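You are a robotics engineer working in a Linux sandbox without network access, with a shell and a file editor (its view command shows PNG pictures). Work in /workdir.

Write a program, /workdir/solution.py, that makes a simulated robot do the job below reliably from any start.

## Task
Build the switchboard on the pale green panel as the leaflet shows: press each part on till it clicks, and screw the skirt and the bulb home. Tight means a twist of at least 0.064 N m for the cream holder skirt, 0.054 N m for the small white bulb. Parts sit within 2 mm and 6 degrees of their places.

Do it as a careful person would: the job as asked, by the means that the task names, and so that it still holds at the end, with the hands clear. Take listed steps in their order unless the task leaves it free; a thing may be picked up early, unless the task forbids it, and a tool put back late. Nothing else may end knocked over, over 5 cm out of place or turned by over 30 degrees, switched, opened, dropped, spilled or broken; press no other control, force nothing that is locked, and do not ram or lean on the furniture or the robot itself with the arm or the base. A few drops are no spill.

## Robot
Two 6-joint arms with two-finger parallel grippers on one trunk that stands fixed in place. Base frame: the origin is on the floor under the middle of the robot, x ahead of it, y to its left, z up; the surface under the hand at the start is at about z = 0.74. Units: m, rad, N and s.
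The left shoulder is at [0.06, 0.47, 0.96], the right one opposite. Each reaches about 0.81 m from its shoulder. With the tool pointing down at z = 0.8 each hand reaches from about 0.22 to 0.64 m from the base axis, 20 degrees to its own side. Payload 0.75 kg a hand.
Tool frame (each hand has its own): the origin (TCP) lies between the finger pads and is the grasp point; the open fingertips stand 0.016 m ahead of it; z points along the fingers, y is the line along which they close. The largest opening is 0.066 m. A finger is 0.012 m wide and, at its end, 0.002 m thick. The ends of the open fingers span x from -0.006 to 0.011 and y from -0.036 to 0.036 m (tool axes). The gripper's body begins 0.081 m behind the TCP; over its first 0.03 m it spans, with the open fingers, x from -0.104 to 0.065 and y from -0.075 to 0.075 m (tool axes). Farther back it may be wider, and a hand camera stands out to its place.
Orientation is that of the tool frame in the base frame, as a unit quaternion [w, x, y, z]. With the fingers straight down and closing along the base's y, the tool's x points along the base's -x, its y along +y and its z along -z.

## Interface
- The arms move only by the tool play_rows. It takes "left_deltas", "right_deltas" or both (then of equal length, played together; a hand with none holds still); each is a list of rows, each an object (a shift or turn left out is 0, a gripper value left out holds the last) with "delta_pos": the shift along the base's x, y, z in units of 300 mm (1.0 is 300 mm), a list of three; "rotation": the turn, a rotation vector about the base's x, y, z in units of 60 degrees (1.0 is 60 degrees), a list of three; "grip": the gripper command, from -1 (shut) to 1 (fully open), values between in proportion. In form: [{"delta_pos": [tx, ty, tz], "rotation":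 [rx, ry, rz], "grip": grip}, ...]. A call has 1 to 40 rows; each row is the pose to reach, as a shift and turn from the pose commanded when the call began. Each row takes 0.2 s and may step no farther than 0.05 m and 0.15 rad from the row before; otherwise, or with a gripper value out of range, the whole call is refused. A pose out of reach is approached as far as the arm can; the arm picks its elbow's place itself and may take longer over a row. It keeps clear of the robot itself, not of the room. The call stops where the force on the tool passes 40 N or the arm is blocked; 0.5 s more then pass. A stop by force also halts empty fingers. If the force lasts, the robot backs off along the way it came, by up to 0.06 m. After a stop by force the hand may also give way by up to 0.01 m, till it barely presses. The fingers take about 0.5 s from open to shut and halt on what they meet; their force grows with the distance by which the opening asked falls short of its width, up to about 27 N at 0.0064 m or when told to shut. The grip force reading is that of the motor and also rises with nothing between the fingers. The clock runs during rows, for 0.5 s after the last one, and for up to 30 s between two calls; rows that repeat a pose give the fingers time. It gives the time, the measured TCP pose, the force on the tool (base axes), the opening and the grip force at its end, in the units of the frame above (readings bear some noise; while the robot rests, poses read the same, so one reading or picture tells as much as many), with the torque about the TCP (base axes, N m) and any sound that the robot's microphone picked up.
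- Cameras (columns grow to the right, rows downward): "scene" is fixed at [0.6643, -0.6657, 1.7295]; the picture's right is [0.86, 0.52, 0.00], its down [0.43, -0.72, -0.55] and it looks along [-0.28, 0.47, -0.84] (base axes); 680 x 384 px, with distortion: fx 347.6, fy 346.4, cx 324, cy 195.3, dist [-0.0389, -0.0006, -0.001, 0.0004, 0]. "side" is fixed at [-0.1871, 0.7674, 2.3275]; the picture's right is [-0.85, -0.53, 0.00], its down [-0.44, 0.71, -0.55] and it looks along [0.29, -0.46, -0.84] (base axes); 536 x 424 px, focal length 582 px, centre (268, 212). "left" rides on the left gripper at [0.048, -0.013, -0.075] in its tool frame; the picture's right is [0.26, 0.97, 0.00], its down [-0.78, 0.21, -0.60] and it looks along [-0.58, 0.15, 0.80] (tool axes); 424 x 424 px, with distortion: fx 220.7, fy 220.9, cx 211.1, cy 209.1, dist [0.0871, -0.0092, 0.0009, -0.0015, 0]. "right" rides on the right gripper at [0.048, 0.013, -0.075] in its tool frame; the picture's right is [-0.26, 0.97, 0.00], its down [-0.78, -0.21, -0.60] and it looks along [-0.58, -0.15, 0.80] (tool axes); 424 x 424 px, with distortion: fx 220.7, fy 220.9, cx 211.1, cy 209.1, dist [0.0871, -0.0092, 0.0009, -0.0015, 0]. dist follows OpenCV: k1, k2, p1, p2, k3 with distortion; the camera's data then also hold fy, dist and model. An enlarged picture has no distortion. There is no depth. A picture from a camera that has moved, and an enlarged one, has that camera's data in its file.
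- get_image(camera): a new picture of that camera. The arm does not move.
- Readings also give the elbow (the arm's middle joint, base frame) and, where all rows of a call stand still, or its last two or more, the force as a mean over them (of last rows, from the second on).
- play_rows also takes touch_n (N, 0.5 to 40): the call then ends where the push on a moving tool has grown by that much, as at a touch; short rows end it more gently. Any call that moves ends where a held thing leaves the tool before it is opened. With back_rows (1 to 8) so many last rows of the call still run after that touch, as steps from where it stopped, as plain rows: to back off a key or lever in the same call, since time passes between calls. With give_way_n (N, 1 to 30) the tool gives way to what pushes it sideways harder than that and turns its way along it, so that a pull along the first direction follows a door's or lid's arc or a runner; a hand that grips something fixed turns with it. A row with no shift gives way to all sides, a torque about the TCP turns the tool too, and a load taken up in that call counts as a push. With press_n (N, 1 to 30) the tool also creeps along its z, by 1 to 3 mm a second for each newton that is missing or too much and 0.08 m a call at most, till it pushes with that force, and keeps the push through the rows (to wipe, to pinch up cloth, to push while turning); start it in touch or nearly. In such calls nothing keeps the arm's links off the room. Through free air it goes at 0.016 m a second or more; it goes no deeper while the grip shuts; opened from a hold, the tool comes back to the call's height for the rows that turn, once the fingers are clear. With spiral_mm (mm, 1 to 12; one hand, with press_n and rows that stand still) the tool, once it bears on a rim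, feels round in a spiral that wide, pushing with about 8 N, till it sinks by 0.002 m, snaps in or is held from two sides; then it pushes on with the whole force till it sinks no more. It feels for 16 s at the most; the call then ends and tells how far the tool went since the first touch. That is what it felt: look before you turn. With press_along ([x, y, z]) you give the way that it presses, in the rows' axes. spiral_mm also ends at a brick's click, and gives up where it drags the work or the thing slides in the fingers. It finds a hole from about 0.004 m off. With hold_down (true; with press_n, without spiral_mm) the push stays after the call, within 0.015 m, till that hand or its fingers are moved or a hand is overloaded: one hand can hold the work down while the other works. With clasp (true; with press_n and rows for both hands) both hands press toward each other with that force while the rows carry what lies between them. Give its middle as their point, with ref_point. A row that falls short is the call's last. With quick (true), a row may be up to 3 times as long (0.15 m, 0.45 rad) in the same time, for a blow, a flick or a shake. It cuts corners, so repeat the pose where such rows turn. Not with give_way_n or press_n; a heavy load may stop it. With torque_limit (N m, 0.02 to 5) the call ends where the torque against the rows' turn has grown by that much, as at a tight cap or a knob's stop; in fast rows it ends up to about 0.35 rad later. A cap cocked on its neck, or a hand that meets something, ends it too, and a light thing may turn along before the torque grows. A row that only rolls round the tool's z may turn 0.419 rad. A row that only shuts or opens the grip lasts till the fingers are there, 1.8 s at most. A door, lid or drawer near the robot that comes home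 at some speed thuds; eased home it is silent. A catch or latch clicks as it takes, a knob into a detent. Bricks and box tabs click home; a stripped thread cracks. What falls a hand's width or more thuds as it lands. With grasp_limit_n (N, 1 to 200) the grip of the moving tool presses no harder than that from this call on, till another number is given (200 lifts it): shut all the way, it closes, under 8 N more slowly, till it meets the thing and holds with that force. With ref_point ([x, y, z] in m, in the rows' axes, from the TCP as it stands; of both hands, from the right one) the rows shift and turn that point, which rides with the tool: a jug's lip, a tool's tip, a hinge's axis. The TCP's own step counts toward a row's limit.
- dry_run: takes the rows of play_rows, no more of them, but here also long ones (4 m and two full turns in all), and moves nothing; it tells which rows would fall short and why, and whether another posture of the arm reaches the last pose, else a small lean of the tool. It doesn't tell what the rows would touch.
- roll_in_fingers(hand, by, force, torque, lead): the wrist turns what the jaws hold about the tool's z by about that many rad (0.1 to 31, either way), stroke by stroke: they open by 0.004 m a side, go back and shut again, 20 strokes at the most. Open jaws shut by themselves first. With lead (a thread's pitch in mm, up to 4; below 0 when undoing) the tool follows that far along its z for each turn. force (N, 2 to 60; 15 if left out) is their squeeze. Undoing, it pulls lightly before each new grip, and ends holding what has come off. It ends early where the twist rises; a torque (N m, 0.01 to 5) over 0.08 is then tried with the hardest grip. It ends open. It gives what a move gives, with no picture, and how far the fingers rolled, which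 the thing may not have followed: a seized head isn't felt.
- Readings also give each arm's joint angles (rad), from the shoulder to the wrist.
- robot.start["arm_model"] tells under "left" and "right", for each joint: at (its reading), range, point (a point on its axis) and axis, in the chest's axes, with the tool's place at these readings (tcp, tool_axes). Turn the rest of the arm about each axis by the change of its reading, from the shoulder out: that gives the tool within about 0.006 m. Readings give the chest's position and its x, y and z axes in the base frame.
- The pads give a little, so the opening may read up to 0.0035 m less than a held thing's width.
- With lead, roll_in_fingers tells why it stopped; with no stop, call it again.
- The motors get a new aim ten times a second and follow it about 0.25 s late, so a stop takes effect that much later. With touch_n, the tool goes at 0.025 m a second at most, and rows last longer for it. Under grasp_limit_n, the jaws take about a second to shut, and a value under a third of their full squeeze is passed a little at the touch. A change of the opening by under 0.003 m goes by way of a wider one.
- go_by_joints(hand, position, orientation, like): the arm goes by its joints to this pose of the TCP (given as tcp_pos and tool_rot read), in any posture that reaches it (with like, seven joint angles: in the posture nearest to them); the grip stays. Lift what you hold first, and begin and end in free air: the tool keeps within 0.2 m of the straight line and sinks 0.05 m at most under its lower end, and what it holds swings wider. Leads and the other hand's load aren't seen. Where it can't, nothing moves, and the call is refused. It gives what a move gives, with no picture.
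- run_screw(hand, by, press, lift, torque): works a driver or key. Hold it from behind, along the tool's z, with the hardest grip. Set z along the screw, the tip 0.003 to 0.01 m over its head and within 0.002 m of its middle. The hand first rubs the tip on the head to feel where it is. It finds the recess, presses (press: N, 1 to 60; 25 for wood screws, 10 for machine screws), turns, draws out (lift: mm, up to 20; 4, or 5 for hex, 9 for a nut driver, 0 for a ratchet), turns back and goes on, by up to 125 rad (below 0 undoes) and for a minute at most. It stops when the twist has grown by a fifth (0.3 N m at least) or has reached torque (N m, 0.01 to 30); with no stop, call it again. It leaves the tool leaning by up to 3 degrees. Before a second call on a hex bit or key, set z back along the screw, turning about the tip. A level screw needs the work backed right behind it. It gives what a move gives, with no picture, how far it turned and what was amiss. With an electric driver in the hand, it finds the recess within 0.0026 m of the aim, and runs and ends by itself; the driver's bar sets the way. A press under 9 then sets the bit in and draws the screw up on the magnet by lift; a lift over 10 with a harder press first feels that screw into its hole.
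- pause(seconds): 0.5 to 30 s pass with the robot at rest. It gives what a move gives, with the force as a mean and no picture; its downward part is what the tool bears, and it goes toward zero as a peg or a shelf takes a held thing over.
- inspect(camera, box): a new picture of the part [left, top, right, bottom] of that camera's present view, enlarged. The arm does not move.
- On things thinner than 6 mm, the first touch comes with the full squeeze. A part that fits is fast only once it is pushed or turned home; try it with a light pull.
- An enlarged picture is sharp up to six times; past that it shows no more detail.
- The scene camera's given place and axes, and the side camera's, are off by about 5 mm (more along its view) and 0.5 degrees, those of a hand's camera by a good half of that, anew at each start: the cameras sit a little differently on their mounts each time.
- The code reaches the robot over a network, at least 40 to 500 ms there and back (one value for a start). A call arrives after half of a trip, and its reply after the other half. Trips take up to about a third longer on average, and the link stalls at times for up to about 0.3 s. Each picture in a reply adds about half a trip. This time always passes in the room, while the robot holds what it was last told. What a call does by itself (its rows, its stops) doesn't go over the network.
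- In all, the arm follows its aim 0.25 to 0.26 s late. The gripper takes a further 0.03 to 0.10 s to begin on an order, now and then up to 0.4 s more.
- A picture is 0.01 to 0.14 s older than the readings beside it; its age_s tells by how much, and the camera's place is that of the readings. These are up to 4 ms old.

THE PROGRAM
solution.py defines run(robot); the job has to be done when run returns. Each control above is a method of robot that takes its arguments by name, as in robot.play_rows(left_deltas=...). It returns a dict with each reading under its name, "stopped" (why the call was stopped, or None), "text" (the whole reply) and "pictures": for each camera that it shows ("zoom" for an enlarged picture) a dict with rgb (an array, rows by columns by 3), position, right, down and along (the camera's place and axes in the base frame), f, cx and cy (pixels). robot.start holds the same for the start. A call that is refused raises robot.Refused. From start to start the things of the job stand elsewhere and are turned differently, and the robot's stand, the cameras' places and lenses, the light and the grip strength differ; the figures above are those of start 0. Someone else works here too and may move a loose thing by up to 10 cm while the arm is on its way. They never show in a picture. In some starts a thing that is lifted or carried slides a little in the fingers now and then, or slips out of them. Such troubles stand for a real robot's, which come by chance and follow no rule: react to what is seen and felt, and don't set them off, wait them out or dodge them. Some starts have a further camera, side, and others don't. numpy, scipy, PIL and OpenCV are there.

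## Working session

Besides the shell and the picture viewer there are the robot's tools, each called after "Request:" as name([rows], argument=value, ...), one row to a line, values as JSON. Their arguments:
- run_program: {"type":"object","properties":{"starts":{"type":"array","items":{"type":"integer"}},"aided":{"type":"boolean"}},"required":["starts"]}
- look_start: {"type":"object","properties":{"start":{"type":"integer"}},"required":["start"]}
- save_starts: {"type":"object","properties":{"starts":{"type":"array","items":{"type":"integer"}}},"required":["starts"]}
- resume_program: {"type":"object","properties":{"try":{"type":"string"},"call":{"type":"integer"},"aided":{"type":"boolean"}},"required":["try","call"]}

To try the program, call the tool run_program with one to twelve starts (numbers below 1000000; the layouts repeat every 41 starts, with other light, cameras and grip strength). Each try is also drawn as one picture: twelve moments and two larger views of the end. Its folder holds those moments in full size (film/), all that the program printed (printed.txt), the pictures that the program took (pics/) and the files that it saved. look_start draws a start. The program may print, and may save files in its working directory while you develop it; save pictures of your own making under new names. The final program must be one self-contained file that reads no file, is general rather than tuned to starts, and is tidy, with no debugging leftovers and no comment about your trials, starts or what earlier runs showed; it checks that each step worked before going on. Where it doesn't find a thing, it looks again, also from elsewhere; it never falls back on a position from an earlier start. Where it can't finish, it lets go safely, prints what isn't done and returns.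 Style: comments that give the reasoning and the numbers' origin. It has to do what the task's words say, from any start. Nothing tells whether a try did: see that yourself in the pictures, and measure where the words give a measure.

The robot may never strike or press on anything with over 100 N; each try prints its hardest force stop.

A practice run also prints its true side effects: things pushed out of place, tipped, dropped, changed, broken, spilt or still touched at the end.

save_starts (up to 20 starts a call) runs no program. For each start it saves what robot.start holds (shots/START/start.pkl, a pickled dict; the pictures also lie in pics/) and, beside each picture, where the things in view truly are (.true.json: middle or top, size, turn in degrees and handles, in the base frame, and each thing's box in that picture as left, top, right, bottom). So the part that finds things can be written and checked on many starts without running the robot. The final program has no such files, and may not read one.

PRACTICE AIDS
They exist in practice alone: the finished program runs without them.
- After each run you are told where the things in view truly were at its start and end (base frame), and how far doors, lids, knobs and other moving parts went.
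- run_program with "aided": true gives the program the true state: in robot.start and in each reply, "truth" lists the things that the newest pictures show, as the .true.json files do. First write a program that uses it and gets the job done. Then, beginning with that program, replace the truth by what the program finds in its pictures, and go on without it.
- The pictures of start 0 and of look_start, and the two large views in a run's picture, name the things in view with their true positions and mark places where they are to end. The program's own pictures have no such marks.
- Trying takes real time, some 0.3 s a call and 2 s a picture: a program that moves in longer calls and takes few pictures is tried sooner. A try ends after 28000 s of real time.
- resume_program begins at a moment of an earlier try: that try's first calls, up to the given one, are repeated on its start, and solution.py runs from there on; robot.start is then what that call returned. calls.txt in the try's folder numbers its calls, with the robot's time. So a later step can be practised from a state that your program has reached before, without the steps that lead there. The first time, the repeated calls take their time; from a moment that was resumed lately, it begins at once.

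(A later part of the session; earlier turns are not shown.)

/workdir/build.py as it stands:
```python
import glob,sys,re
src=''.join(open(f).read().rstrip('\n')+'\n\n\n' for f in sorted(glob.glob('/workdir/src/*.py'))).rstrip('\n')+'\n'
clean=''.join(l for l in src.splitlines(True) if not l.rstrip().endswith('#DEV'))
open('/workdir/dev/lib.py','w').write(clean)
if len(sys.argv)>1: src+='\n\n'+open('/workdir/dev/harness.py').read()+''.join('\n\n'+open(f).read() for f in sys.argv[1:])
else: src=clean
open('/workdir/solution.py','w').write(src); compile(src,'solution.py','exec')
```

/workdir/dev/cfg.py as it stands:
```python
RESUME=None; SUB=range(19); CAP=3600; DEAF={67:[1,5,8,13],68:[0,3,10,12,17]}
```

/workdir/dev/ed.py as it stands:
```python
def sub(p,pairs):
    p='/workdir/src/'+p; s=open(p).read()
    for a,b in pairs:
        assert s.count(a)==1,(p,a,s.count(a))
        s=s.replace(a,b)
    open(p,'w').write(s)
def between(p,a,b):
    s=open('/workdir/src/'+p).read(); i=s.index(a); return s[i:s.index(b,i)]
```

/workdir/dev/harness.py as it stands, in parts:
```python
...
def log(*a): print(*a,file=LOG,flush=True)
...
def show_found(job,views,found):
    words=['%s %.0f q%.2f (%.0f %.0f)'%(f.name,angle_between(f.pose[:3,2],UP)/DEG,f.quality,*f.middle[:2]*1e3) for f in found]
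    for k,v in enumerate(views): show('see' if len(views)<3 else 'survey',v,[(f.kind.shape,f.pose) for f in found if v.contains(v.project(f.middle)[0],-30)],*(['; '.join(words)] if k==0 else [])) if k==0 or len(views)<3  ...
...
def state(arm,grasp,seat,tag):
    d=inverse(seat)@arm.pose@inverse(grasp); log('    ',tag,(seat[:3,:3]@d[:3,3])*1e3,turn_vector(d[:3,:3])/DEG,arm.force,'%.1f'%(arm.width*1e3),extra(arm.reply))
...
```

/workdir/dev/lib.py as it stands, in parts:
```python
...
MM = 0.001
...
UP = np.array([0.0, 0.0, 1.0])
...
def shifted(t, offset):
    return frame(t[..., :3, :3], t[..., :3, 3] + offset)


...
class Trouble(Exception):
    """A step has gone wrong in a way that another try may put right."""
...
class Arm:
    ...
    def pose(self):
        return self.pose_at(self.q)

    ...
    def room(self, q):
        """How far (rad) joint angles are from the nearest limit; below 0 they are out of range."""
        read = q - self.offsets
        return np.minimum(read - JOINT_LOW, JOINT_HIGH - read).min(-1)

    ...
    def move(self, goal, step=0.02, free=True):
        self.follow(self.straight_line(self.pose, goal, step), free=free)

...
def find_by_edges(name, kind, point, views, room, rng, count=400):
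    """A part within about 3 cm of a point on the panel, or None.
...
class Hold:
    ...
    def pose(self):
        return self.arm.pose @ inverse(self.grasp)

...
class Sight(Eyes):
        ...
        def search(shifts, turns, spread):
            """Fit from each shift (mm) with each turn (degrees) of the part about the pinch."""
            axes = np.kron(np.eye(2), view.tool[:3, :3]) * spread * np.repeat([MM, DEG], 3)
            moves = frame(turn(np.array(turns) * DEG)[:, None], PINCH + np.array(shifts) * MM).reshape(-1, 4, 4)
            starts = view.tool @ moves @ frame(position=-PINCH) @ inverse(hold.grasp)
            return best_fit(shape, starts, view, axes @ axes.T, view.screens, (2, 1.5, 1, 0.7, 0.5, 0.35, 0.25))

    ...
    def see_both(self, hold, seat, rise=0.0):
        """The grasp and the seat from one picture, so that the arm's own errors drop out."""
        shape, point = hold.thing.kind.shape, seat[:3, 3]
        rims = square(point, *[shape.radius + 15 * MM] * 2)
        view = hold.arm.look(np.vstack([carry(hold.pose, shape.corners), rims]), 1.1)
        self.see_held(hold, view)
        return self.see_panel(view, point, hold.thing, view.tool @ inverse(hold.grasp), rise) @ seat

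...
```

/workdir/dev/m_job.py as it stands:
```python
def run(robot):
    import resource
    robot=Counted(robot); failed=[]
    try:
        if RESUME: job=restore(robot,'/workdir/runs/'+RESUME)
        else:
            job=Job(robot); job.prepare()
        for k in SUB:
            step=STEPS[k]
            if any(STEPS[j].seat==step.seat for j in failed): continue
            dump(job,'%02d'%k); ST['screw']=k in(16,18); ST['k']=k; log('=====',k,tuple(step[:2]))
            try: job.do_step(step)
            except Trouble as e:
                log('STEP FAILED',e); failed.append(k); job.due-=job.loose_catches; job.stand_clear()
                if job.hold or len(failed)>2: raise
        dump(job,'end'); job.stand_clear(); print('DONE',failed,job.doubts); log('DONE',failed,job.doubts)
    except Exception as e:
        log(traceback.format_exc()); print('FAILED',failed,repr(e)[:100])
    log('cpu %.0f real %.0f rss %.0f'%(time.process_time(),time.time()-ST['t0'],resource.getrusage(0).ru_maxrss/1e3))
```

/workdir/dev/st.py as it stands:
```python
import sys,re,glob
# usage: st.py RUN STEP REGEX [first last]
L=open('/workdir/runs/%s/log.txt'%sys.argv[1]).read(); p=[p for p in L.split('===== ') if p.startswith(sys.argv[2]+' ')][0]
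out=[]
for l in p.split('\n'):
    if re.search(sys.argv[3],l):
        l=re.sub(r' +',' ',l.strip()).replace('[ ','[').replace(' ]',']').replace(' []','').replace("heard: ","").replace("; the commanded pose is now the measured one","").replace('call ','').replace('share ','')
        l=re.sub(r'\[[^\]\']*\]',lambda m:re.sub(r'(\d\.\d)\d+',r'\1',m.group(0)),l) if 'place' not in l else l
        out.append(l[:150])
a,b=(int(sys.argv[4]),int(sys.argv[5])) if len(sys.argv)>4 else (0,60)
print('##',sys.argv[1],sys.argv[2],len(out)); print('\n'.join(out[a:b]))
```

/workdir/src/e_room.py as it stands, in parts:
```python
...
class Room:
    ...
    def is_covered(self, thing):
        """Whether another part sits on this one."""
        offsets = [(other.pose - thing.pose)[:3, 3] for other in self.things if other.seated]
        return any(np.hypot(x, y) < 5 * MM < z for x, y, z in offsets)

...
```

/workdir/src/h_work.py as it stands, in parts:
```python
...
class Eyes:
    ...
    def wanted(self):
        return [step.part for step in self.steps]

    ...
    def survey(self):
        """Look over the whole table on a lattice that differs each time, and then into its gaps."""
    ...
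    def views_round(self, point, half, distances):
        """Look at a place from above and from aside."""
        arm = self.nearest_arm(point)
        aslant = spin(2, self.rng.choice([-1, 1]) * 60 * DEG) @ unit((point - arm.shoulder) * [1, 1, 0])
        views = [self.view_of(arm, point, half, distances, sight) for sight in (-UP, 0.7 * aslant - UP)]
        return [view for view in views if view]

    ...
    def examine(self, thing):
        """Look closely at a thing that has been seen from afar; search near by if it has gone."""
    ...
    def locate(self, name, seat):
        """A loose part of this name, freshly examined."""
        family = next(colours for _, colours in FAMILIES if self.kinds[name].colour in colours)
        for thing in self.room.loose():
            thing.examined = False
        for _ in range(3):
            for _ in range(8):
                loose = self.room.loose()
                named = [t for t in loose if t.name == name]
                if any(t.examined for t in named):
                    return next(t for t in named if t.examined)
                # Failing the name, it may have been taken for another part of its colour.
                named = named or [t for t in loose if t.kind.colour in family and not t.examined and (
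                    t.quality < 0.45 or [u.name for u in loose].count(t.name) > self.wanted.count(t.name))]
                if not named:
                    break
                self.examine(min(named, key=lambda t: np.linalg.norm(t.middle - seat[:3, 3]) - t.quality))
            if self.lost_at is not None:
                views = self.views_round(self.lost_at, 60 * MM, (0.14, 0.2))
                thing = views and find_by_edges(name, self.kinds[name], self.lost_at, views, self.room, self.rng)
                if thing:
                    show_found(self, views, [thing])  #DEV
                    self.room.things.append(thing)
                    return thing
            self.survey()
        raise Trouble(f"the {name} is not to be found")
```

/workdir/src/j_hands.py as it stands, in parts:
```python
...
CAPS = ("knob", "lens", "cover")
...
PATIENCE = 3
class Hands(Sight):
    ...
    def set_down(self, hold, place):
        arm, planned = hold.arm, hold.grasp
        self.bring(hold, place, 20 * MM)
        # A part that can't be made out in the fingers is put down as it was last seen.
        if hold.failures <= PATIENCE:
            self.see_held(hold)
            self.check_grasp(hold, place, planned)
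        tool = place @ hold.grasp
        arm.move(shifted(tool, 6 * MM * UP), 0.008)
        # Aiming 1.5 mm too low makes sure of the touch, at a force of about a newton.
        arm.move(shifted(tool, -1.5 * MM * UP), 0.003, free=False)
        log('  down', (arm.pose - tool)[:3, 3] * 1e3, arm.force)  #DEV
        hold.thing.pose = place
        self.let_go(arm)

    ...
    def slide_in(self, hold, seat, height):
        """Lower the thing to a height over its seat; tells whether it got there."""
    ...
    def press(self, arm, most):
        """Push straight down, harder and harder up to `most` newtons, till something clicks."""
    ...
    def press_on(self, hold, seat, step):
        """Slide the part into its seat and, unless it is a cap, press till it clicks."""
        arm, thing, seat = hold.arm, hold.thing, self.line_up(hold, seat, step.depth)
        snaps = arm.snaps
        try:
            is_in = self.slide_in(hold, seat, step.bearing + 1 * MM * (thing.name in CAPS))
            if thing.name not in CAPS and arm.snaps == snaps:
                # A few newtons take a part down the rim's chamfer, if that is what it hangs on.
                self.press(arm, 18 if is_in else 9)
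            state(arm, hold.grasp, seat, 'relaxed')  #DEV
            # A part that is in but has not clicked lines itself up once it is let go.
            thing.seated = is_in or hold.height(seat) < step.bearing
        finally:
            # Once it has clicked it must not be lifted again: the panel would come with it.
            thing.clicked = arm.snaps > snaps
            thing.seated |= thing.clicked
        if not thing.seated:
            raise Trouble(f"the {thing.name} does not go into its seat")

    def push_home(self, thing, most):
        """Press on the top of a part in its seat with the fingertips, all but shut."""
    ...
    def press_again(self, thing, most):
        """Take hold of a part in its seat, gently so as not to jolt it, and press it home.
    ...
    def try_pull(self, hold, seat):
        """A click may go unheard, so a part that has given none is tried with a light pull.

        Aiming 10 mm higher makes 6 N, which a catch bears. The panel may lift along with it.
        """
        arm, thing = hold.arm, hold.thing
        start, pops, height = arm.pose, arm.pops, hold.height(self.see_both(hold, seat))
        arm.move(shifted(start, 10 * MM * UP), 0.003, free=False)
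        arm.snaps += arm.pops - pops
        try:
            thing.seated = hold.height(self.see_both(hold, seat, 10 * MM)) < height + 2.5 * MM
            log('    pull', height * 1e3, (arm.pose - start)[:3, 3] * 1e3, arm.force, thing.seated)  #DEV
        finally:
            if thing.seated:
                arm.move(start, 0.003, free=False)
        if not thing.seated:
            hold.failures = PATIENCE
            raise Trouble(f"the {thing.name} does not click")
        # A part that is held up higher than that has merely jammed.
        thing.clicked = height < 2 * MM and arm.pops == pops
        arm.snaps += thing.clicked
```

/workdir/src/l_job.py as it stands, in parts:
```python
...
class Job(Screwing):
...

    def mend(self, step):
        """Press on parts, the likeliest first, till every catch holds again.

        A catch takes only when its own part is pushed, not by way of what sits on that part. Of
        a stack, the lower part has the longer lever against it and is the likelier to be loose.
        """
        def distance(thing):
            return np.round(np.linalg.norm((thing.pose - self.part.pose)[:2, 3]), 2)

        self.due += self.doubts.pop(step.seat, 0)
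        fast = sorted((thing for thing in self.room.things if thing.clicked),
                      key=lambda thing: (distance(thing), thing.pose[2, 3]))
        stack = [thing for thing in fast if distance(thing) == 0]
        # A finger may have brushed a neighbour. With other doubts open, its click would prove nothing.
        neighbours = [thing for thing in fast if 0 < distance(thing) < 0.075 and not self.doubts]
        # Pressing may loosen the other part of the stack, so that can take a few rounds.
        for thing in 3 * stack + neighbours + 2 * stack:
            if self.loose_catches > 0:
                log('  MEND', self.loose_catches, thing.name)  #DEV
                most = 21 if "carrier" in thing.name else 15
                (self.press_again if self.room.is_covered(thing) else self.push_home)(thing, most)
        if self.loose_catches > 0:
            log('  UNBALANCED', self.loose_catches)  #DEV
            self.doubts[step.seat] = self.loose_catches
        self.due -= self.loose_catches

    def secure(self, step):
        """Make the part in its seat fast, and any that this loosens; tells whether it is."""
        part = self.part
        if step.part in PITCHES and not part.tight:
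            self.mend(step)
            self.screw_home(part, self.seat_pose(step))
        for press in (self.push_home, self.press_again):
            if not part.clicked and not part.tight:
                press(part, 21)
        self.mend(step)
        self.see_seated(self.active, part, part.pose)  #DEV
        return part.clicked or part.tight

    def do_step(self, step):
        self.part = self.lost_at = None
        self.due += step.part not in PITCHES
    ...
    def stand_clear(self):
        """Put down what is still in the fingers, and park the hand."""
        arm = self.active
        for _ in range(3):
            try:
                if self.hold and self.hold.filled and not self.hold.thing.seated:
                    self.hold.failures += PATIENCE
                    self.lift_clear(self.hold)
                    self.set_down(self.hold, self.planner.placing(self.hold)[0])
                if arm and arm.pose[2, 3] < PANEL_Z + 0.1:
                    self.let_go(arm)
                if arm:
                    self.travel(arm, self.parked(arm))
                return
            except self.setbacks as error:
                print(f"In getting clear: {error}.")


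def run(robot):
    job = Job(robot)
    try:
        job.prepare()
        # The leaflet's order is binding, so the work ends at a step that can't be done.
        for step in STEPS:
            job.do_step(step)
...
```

```bash
cd /workdir && for s in 0 3 10; do python3 dev/st.py 029_start68 $s '!!|pull|TROUB|MEND|UNBAL|seated|relaxed' | cut -c1-200; done; python3 dev/st.py 029_start68 12 '!!|pull|TROUB|MEND|UNBAL|seated|relaxed' 0 22| cut -c1-200; python3 dev/st.py 029_start65 4 '!!|pull|TROUB|MEND|UNBAL|seated|relaxed|in\d|F\d'
```

```text
## 029_start68 0 7
!! DEAF
!! 145 fetch>press_on>press ['']
relaxed [1.5 -0.0 0.7] [0.1 -0.0 -0.1] [-1.2 1.3 -0.5] 31.0
015_seated 0.70 [0.4 0.3 1.1] [0.8 -0.6 -0.1]
017_seated 0.69 [0.2 0.3 0.8] [1.1 -0.0 -0.2]
pull 1.294093648041783 [-0.6 0.2 2.7] [10.3 -11.1 -14.5] True
023_seated 0.70 [0.2 0.2 0.8] [0.5 -0.1 -0.2]
## 029_start68 3 34
!! DEAF
!! 276 fetch>press_on>press ['']
!! 278 fetch>press_on>press>relax ['pop']
relaxed [0.9 0.1 1.6] [-0.2 -0.0 -0.1] [-11.7 14.9 -2.5] 22.1 ['pop']
053_seated 0.79 [-0.3 0.1 2.7] [-0.6 -0.9 0.0]
!! 287 secure>push_home>press ['snap']
MEND 1 white base
055_seated 0.82 [0.0 -0.0 0.9] [-0.0 -0.1 0.2]
!! 296 secure>mend>press_again>grip_gently>open_to ['pop']
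!! 297 secure>mend>press_again>grip_gently>open_to ['snap']
MEND 1 white carrier
057_seated 0.66 [-0.0 -0.1 2.3] [-0.0 -0.9 0.1]
MEND 1 white base
059_seated 0.80 [0.1 -0.0 0.7] [-0.1 -0.1 0.4]
MEND 1 white carrier
061_seated 0.64 [-0.1 -0.2 2.1] [0.1 -0.7 0.2]
MEND 1 white base
063_seated 0.80 [0.1 -0.0 0.8] [-0.1 -0.2 0.4]
MEND 1 white carrier
065_seated 0.62 [-0.0 -0.3 1.8] [-0.1 -0.8 0.1]
MEND 1 brown base
067_seated 0.61 [-0.0 -0.2 1.5] [-0.7 0.9 -1.1]
MEND 1 breaker
069_seated 0.59 [0.1 1.5 -0.4] [3.5 0.1 0.0]
MEND 1 white base
071_seated 0.79 [0.0 -0.0 0.9] [0.2 0.0 0.3]
MEND 1 white carrier
073_seated 0.65 [-0.0 -0.2 1.8] [0.0 -0.8 0.2]
MEND 1 white base
075_seated 0.81 [0.0 -0.0 1.0] [0.2 0.0 0.4]
MEND 1 white carrier
077_seated 0.64 [-0.0 -0.2 2.0] [0.1 -0.8 0.2]
UNBALANCED 1
079_seated 0.55 [-0.1 -0.6 0.6] [-0.1 -0.3 -0.7]
## 029_start68 10 11
!! DEAF
!! 701 fetch>press_on>slide_in>steer ['']
relaxed [-0.5 0.1 0.6] [0.0 0.2 0.2] [-5.4 -5.3 -2.8] 45.3
156_seated 0.71 [-0.5 0.5 0.2] [1.1 0.5 0.1]
158_seated 0.71 [-0.3 0.3 0.1] [0.8 0.3 0.0]
!! 742 secure>press_again>try_pull>move ['pop']
pull 1.278616204785199 [-0.5 0.3 8.8] [1.9 1.5 -8.5] False
TROUBLE Trouble the regulator does not click secure>press_again>try_pull
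!! 775 fetch>press_on>press ['snap']
relaxed [1.8 -0.5 0.6] [0.1 0.2 -0.1] [-2.6 -3.1 -0.3] 45.1
173_seated 0.69 [0.1 0.0 0.7] [0.3 -0.1 -0.0]
## 029_start68 12 99
relaxed [1.1 -1.0 3.1] [0.1 0.2 -0.0] [-1.6 -5.4 6.2] 23.5
208_seated 0.60 [-0.2 -0.5 0.8] [-1.5 1.5 0.0]
!! DEAF
!! 901 secure>push_home>press ['']
210_seated 0.65 [-0.8 0.0 1.0] [0.9 2.0 -0.]
!! 927 secure>press_again>try_pull>move ['pop']
pull 2.486155716740379 [-0.8 0.0 9.0] [0.1 2.4 -9.6] False
TROUBLE Trouble the knob does not click secure>press_again>try_pull
!! 932 fetch>set_down>move ['stopped in row 9 (right hand): the force on the tool passed its limit at 40 N (the readings are from after the stop); the
TROUBLE Trouble stopped in row 9 (right hand): the force on the tool passed its limit at 40 N (the readings are from after the stop) fetch>set_down>mo
!! 936 fetch>set_down>move ['stopped in row 3 (right hand): the force on the tool passed its limit at 40 N (the readings are from after the stop); the
TROUBLE Trouble stopped in row 3 (right hand): the force on the tool passed its limit at 40 N (the readings are from after the stop) fetch>set_down>mo
!! 940 fetch>set_down>move ['stopped in row 3 (right hand): the force on the tool passed its limit at 48 N (the readings are from after the stop); the
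TROUBLE Trouble stopped in row 3 (right hand): the force on the tool passed its limit at 48 N (the readings are from after the stop) fetch>set_down>mo
!! 941 recover>lift_clear>move ['pop']
!! 943 fetch>set_down>bring>travel ['snap']
!! 944 fetch>set_down>move ['stopped in row 3 (right hand): the force on the tool passed its limit at 47 N (the readings are from after the stop); the
TROUBLE Trouble stopped in row 3 (right hand): the force on the tool passed its limit at 47 N (the readings are from after the stop) fetch>set_down>mo
!! 945 recover>lift_clear>move ['pop']
!! 948 fetch>set_down>move ['snap', 'stopped in row 3 (right hand): the force on the tool passed its limit at 46 N (the readings are from after the st
TROUBLE Trouble stopped in row 3 (right hand): the force on the tool passed its limit at 46 N (the readings are from after the stop) fetch>set_down>mo
!! 949 recover>lift_clear>move ['pop']
## 029_start65 4 41
in0 [-0.0 1.6 10.3] [-0.2 -0.1 -0.1] [0.7 0. 3.5] 42.8
in0 [-0.7 1.5 9.5] [-0.2 -0.0 -0.0] [-13.4 -7.9 4.4] 42.8
in0 [-1.2 1.5 9.1] [-0.2 -0.1 0.2] [-2.6 -1. 4.2] 42.8
in1 [-1.0 1.3 8.5] [-0.2 -0.1 0.2] [-16.2 -9.2 7.5] 42.8
F3 [0.0 0.0 -0.5] [-0.0 -0.0 -0.0] [-1.6 -0.6 5.4]
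F6 [0.0 -0.2 -1.6] [0. 0.1 -0.4] [-9.2 -4.9 9.]
F9 [0.0 -0.2 -1.8] [0.1 0.0 -0.2] [13.6 9.4 11.7]
F12 [0.3 -0.0 -3.6] [0.1 -0.1 -0.3] [11.6 8.6 11.2]
F15 [-0.0 0. -7.2] [-0.2 -0.4 -0.4] [21.8 16.2 12.4]
F18 [-0.0 -0.3 -8.4] [-0.1 -0.4 -0.3] [-6.3 -1.2 20.2]
relaxed [-1. 1.1 0.1] [-0.1 0.0 -0.2] [23.9 15.8 -1.2] 42.8
061_seated 0.82 [-0.4 -0.3 0.2] [-0.1 -0.5 -0.3]
F3 [0.1 0. -0.2] [0.0 0.0 0.0] [-18.3 -11.3 8.]
F6 [0.1 -0.0 -0.3] [0.0 0.0 0.0] [-6.7 -3.9 11.4]
F9 [0.5 -0.4 -0.3] [0.1 0.1 -0.0] [-14. -8.1 14.9]
F12 [0.6 -0.5 -0.4] [0.1 0.1 -0.0] [-13.1 -6.9 18.1]
F15 [0.5 -0.6 -0.5] [0. 0.1 0.0] [-0.6 -1.7 20.5]
F18 [0.5 -0.6 -0.7] [0.1 0.0 0.1] [-1.1 0.7 23.7]
F21 [0.5 -0.8 -0.8] [-0.0 0.1 0.1] [7.4 5.2 25.3]
063_seated 0.71 [0.1 -0.2 3.7] [1.1 -1.1 -0.2]
F3 [0.2 0.0 -0.1] [-0.0 0.3 0.1] [-6.4 -8.6 8.3]
F6 [0.2 0.1 -0.2] [-0.1 0.1 0.0] [-8. -8.6 12.5]
F9 [0.3 0.1 -0.3] [-0.1 0.1 0.0] [-0.4 2.4 15.8]
F12 [0.3 0.0 -0.5] [-0.2 0.0 -0.0] [6.6 9.6 17.3]
F15 [0.4 0.2 -0.8] [0.1 -0. 0.0] [10.2 12.5 20.]
F18 [0.3 0.2 -0.8] [-0.1 0. 0.3] [-0.4 -1. 23.6]
F21 [0.3 0.1 -0.9] [0.0 0.1 0.2] [7. 5.7 26.]
!! 342 secure>press_again>try_pull>move ['pop']
pull 3.919303505643734 [0.5 0.5 11.0] [19.3 25.5 -7.4] False
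TROUBLE Trouble the brown carrier does not click secure>press_again>try_pull
in0 [-0.2 0.8 12.2] [-0.3 0.0 -0.2] [0.4 1. 4.5] 21.8
in0 [-1.0 -0.3 6.5] [0.0 -0.2 -0.] [-14.3 -20.5 3.8] 21.8
F3 [-0.1 -0.0 -0.9] [-0.0 0.1 0.1] [2.8 3.4 6.]
F6 [0.1 -0.0 -1.4] [0. 0.1 -0.] [-12.6 -16.1 10.1]
F9 [0.2 -0.0 -2.0] [0.1 0.2 0.0] [-7.5 -11.9 11.1]
F12 [0.6 0.1 -2.6] [0.0 0.2 0.2] [-1.7 -6.9 14.8]
F15 [1.1 0.7 -3.4] [0.5 0.1 -0.0] [17.5 19.7 15.8]
!! 377 fetch>press_on>press ['snap']
F18 [1.2 0.8 -4.3] [0.5 -0.0 0.0] [21.2 24. 20.4]
relaxed [0.1 0.6 2.2] [-0.3 -0.2 0.2] [7. 10.6 1.2] 21.8
078_seated 0.67 [0.2 -0.2 4.2] [1.0 -0.9 0.0]
```

```bash
cd /workdir && grep -h '!! call' runs/02[789]_*/log.txt | grep heard | awk '{print $4}' | sed 's/.*>\([a-z_]*>[a-z_]*\)$/\1/' | sort | uniq -c | sort -rn | head -30; grep -h -o "heard: [a-z, ]*" runs/02[5-9]_*/log.txt | sort | uniq -c; echo; for r in runs/02[789]_*; do grep -B3 -A2 -E "TROUBLE Trouble the (knob|lens|cover) does not go" $r/log.txt | grep -E 'relaxed|TROUB|!!' | sed "s|^|${r#runs/} |" | cut -c1-150; done
```

```text
    418 press_on>press
     78 push_home>press
     76 press_again>press
     75 slide_in>steer
     55 grip_gently>open_to
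     37 screw_home>stroke
     27 push_home>steer
     19 push_home>open_to
     19 bring>travel
     15 set_down>move
     13 press>relax
      7 lift_clear>move
      7 let_go>open_to
      5 try_pull>move
      2 settle>steer
      1 stroke>relax
      1 secure>screw_home
      1 let_go>move
     10 heard: 
    405 heard: pop
      3 heard: pop, snap
   1321 heard: snap
     15 heard: snap, pop
      1 heard: thud

027_start12      relaxed [ 1.63  1.88 11.08] [-0.38 -0.09  0.02] [ 7.5  9.  14. ] 22.6 []
027_start12   TROUBLE Trouble the knob does not go into its seat fetch>press_on
028_start55      relaxed [0.99 1.03 9.8 ] [ 0.07 -0.32 -0.12] [-10.1 -12.5   9.8] 23.0 []
028_start55   TROUBLE Trouble the knob does not go into its seat fetch>press_on
028_start55      relaxed [ 1.52  2.14 10.94] [ 0.25 -0.77 -0.13] [-1.2 -2.1  8.1] 22.8 []
028_start55   TROUBLE Trouble the knob does not go into its seat fetch>press_on
029_start73      relaxed [-1.28  0.56  7.54] [0.29 0.29 0.04] [-11.1 -10.7  10.5] 23.5 []
029_start73   TROUBLE Trouble the knob does not go into its seat fetch>press_on
029_start73   !! call 556 recover>lift_clear>move ['heard: snap, pop']
```

```bash
cd /workdir && python3 - <<'E'
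import re,glob
# how the heights at release are spread for caps
import collections
H=collections.defaultdict(list)
for f in glob.glob('runs/02[789]_*/log.txt'):
    for p in open(f).read().split('===== ')[1:]:
        k=int(p.split()[0])
        if k in (12,13,17):
            m=re.search(r'relaxed \[\s*(\S+)\s+(\S+)\s+([^\]\s]+)\s*\]',p)
            if m: H[k].append(float(m.group(3)))
for k in H: print(k,sorted(round(x,1) for x in H[k]))
E
grep -n -B6 -A6 "343\|^3[0-4][0-9] " runs/029_start65/calls.txt | sed -n 1,5p | cut -c1-200; sed -n 295,312p runs/029_start65/calls.txt | cut -c1-160; grep -n "== state 04" runs/029_start65/log.txt
```

```text
12 [1.8, 2.0, 2.7, 2.7, 2.8, 3.0, 3.1, 3.2, 3.2, 3.2, 3.8, 4.0, 4.2, 4.3, 4.5, 4.5, 4.7, 5.2, 5.3, 5.5, 5.6, 5.7, 5.9, 5.9, 6.2, 6.3, 6.4, 6.5, 6.7, 7.4, 7.5, 9.8, 11.1]
13 [2.3, 3.1, 3.2, 3.3, 3.6, 3.8, 3.8, 3.9, 3.9, 4.0, 4.0, 4.1, 4.2, 4.2, 4.4, 4.5, 4.5, 4.5, 4.5, 4.5, 4.7, 4.7, 4.7, 4.8, 4.8, 4.8, 4.9, 4.9, 4.9, 4.9, 4.9, 4.9]
17 [3.3, 3.5, 3.8, 4.1, 4.2, 4.3, 4.5, 4.5, 4.7, 4.7, 4.7, 4.8, 4.8, 4.8, 4.8, 4.9, 4.9, 4.9, 4.9, 5.0, 5.0, 5.1, 5.2, 5.2, 5.2, 5.2, 5.2, 5.3, 5.3, 5.3, 5.5]
141-141 334.2 s play_rows
142-142 335.8 s play_rows
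143-143 336.2 s inspect
144-144 338.7 s play_rows
145-145 340.4 s play_rows
295 634.2 s play_rows
296 635.6 s play_rows
297 636.9 s play_rows
298 638.3 s play_rows
299 639.6 s play_rows
300 641.0 s play_rows
301 642.3 s play_rows
302 643.7 s play_rows
303 645.0 s play_rows
304 646.4 s play_rows
305 647.9 s play_rows
306 649.9 s play_rows
307 651.5 s play_rows
308 651.9 s inspect
309 654.0 s play_rows
310 655.7 s play_rows
311 657.1 s play_rows
312 658.4 s play_rows
123:== state 04 call 272 t 580 real 512
```

```bash
cd /workdir && cp -r src old/src_ctx14a && cat > /tmp/e4.py <<'E'
exec(open('/workdir/dev/ed.py').read())
sub('j_hands.py',[('''        snaps = arm.snaps
        try:
            is_in = self.slide_in(hold, seat, step.bearing + 1 * MM * (thing.name in CAPS))
            if thing.name not in CAPS and arm.snaps == snaps:
                # A few newtons take a part down the rim's chamfer, if that is what it hangs on.
                self.press(arm, 18 if is_in else 9)
            state(arm, hold.grasp, seat, 'relaxed')  #DEV
            # A part that is in but has not clicked lines itself up once it is let go.
            thing.seated = is_in or hold.height(seat) < step.bearing
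''','''        snaps, is_cap = arm.snaps, thing.name in CAPS
        low_enough = step.bearing + 1 * MM * is_cap
        try:
            is_in = self.slide_in(hold, seat, low_enough)
            if arm.snaps == snaps and not (is_in and is_cap):
                # A few newtons take a part down the rim's chamfer, if that is what it hangs on.
                self.press(arm, 18 if is_in else 9)
            state(arm, hold.grasp, seat, 'relaxed')  #DEV
            # A part that is in but has not clicked lines itself up once it is let go.
            thing.seated = is_in or hold.height(seat) < low_enough + 1 * MM * is_cap
'''),
('''        Aiming 10 mm higher makes 6 N, which a catch bears. The panel may lift along with it.
        """
        arm, thing = hold.arm, hold.thing
        start, pops, height = arm.pose, arm.pops, hold.height(self.see_both(hold, seat))
        arm.move(shifted(start, 10 * MM * UP), 0.003, free=False)
        arm.snaps += arm.pops - pops
        try:
            thing.seated = hold.height(self.see_both(hold, seat, 10 * MM)) < height + 2.5 * MM
            log('    pull', height * 1e3, (arm.pose - start)[:3, 3] * 1e3, arm.force, thing.seated)  #DEV
        finally:
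            if thing.seated:
                arm.move(start, 0.003, free=False)
        if not thing.seated:
            hold.failures = PATIENCE
            raise Trouble(f"the {thing.name} does not click")
        # A part that is held up higher than that has merely jammed.
        thing.clicked = height < 2 * MM and arm.pops == pops
        arm.snaps += thing.clicked
''','''        Aiming 10 mm higher makes 6 N, about what a catch bears. The panel may lift along with it.
        """
        arm, thing = hold.arm, hold.thing
        start, snaps, pops, height = arm.pose, arm.snaps, arm.pops, hold.height(self.see_both(hold, seat))
        arm.move(shifted(start, 10 * MM * UP), 0.003, free=False)
        if arm.pops > pops:
            # So it had taken. The part beneath may have come along, so it must go straight back.
            arm.snaps, thing.seated = max(arm.snaps, snaps + 1), False
            raise Trouble(f"the {thing.name} has come out again")
        try:
            thing.seated = hold.height(self.see_both(hold, seat, 10 * MM)) < height + 2.5 * MM
            log('    pull', height * 1e3, (arm.pose - start)[:3, 3] * 1e3, arm.force, thing.seated)  #DEV
        finally:
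            if thing.seated:
                arm.move(start, 0.003, free=False)
        if not thing.seated:
            hold.failures = PATIENCE
            raise Trouble(f"the {thing.name} does not click")
        # A part that is held up higher than 2 mm has merely jammed.
        if height < 2 * MM:
            arm.snaps, thing.clicked = max(arm.snaps, snaps + 1), True
'''),
('''        arm.move(shifted(tool, 6 * MM * UP), 0.008)
        # Aiming 1.5 mm too low makes sure of the touch, at a force of about a newton.
        arm.move(shifted(tool, -1.5 * MM * UP), 0.003, free=False)
''','''        # A stop by force means that it already stands on something, and it is let go there.
        with contextlib.suppress(Trouble):
            arm.move(shifted(tool, 6 * MM * UP), 0.008)
            # Aiming 1.5 mm too low makes sure of the touch, at a force of about a newton.
            arm.move(shifted(tool, -1.5 * MM * UP), 0.003, free=False)
''')])
sub('l_job.py',[('''        def distance(thing):
            return np.round(np.linalg.norm((thing.pose - self.part.pose)[:2, 3]), 2)

        self.due += self.doubts.pop(step.seat, 0)
        fast = sorted((thing for thing in self.room.things if thing.clicked),
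                      key=lambda thing: (distance(thing), thing.pose[2, 3]))
        stack = [thing for thing in fast if distance(thing) == 0]
        # A finger may have brushed a neighbour. With other doubts open, its click would prove nothing.
        neighbours = [thing for thing in fast if 0 < distance(thing) < 0.075 and not self.doubts]
        # Pressing may loosen the other part of the stack, so that can take a few rounds.
        for thing in 3 * stack + neighbours + 2 * stack:
            if self.loose_catches > 0:
                log('  MEND', self.loose_catches, thing.name)  #DEV
                most = 21 if "carrier" in thing.name else 15
                (self.press_again if self.room.is_covered(thing) else self.push_home)(thing, most)
''','''        self.due += self.doubts.pop(step.seat, 0)
        stack, fewest = self.clicked_within(0.01), self.loose_catches
        # A finger may have brushed a neighbour. With other doubts open, its click would prove nothing.
        neighbours = [] if self.doubts else self.clicked_within(0.075)[len(stack):]
        # Pressing may loosen the other part of the stack, so that can take a few rounds. The
        # last ones only undo the harm that the others may have done.
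        rounds = [(thing, True) for thing in 3 * stack + neighbours + 2 * stack] + [(t, False) for t in 3 * stack]
        for thing, hopeful in rounds:
            if self.loose_catches > (0 if hopeful else max(fewest, 0)):
                log('  MEND', self.loose_catches, thing.name)  #DEV
                most = 21 if "carrier" in thing.name else 15
                (self.press_again if self.room.is_covered(thing) else self.push_home)(thing, most)
            fewest = min(fewest, self.loose_catches)
'''),
('''    def mend(self, step):
''','''    def clicked_within(self, reach):
        """The parts that have clicked round the present one: the nearest first, and of those the lowest."""
        def distance(thing):
            return np.round(np.linalg.norm((thing.pose - self.part.pose)[:2, 3]), 2)

        return sorted((thing for thing in self.room.things if thing.clicked and distance(thing) <= reach),
                      key=lambda thing: (distance(thing), thing.pose[2, 3]))

    def mend(self, step):
'''),
('''        for press in (self.push_home, self.press_again):
            if not part.clicked and not part.tight:
                press(part, 21)
''','''        if not part.clicked and not part.tight:
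            self.push_home(part, 21)
        # If it gives no click it may be fast already, on a part beneath that has come loose.
        for thing in self.clicked_within(0.01) + [part]:
            if not part.clicked and not part.tight:
                self.press_again(thing, 21)
                part.clicked |= self.loose_catches <= 0
''')])
sub('h_work.py',[(between('h_work.py','        for _ in range(3):\n            for _ in range(8):','        raise Trouble(f"the {name} is not to be found")',ret=True) if False else '''        for _ in range(3):
            for _ in range(8):
                loose = self.room.loose()
                named = [t for t in loose if t.name == name]
                if any(t.examined for t in named):
                    return next(t for t in named if t.examined)
                # Failing the name, it may have been taken for another part of its colour.
                named = named or [t for t in loose if t.kind.colour in family and not t.examined and (
                    t.quality < 0.45 or [u.name for u in loose].count(t.name) > self.wanted.count(t.name))]
                if not named:
                    break
                self.examine(min(named, key=lambda t: np.linalg.norm(t.middle - seat[:3, 3]) - t.quality))
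            if self.lost_at is not None:
                views = self.views_round(self.lost_at, 60 * MM, (0.14, 0.2))
                thing = views and find_by_edges(name, self.kinds[name], self.lost_at, views, self.room, self.rng)
                if thing:
                    show_found(self, views, [thing])  #DEV
                    self.room.things.append(thing)
                    return thing
            self.survey()
''','''        for _ in range(9):
            loose = self.room.loose()
            named = [t for t in loose if t.name == name]
            if any(t.examined for t in named):
                return next(t for t in named if t.examined)
            # Failing the name, it may have been taken for another part of its colour.
            named = named or [t for t in loose if t.kind.colour in family and not t.examined and (
                t.quality < 0.45 or [u.name for u in loose].count(t.name) > self.wanted.count(t.name))]
            if not named:
                break
            self.examine(min(named, key=lambda t: np.linalg.norm(t.middle - seat[:3, 3]) - t.quality))
        if self.lost_at is not None:
            views = self.views_round(self.lost_at, 60 * MM, (0.14, 0.2))
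            thing = views and find_by_edges(name, self.kinds[name], self.lost_at, views, self.room, self.rng)
            if thing:
                show_found(self, views, [thing])  #DEV
                self.room.things.append(thing)
                return thing
        # The next try begins from a new survey.
        self.survey()
''')])
E
python3 /tmp/e4.py; sed -n 1,40p dev/ed.py; grep -n "def is_covered" -A6 src/e_room.py; grep -n "class Thing" -A22 src/e_room.py
```

```text
def sub(p,pairs):
    p='/workdir/src/'+p; s=open(p).read()
    for a,b in pairs:
        assert s.count(a)==1,(p,a,s.count(a))
        s=s.replace(a,b)
    open(p,'w').write(s)
def between(p,a,b):
    s=open('/workdir/src/'+p).read(); i=s.index(a); return s[i:s.index(b,i)]
135:    def is_covered(self, thing):
136-        """Whether another part sits on this one."""
137-        offsets = [(other.pose - thing.pose)[:3, 3] for other in self.things if other.seated]
138-        return any(np.hypot(x, y) < 5 * MM < z for x, y, z in offsets)
139-
140-    def move_panel(self, motion, point, share=1.0):
141-        """Shift the board and what is on it, on the level, by a share of a motion seen at a point."""
101:class Thing:
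102-    """A part that has been seen."""
103-
104-    def __init__(self, name, kind, pose, quality=1.0):
105-        self.name, self.kind, self.pose, self.quality = name, kind, pose, quality
106-        self.examined = self.seated = self.clicked = self.tight = False
107-
108-    @property
109-    def middle(self):
110-        return carry(self.pose, self.kind.shape.middle[None])[0]
111-
112-    @property
113-    def corners(self):
114-        return carry(self.pose, self.kind.shape.corners)
115-
116-
117-class Room:
118-    """All that is known to stand on the table."""
119-
120-    def __init__(self, panel):
121-        # The board may slide. What lies on the table is counted from where the panel stood at first.
122-        self.panel, self.table, self.things = panel, panel, []
123-        # Until it has been measured, the leaflet may be this much nearer or farther to a side.
```

```bash
cd /workdir && echo "RESUME=None; SUB=range(19); CAP=3000; DEAF={109:[1,4,12,17],114:[3,8,13]}" > dev/cfg.py
python3 build.py dev/cfg.py dev/m_job.py
```

```text
(no output)
```

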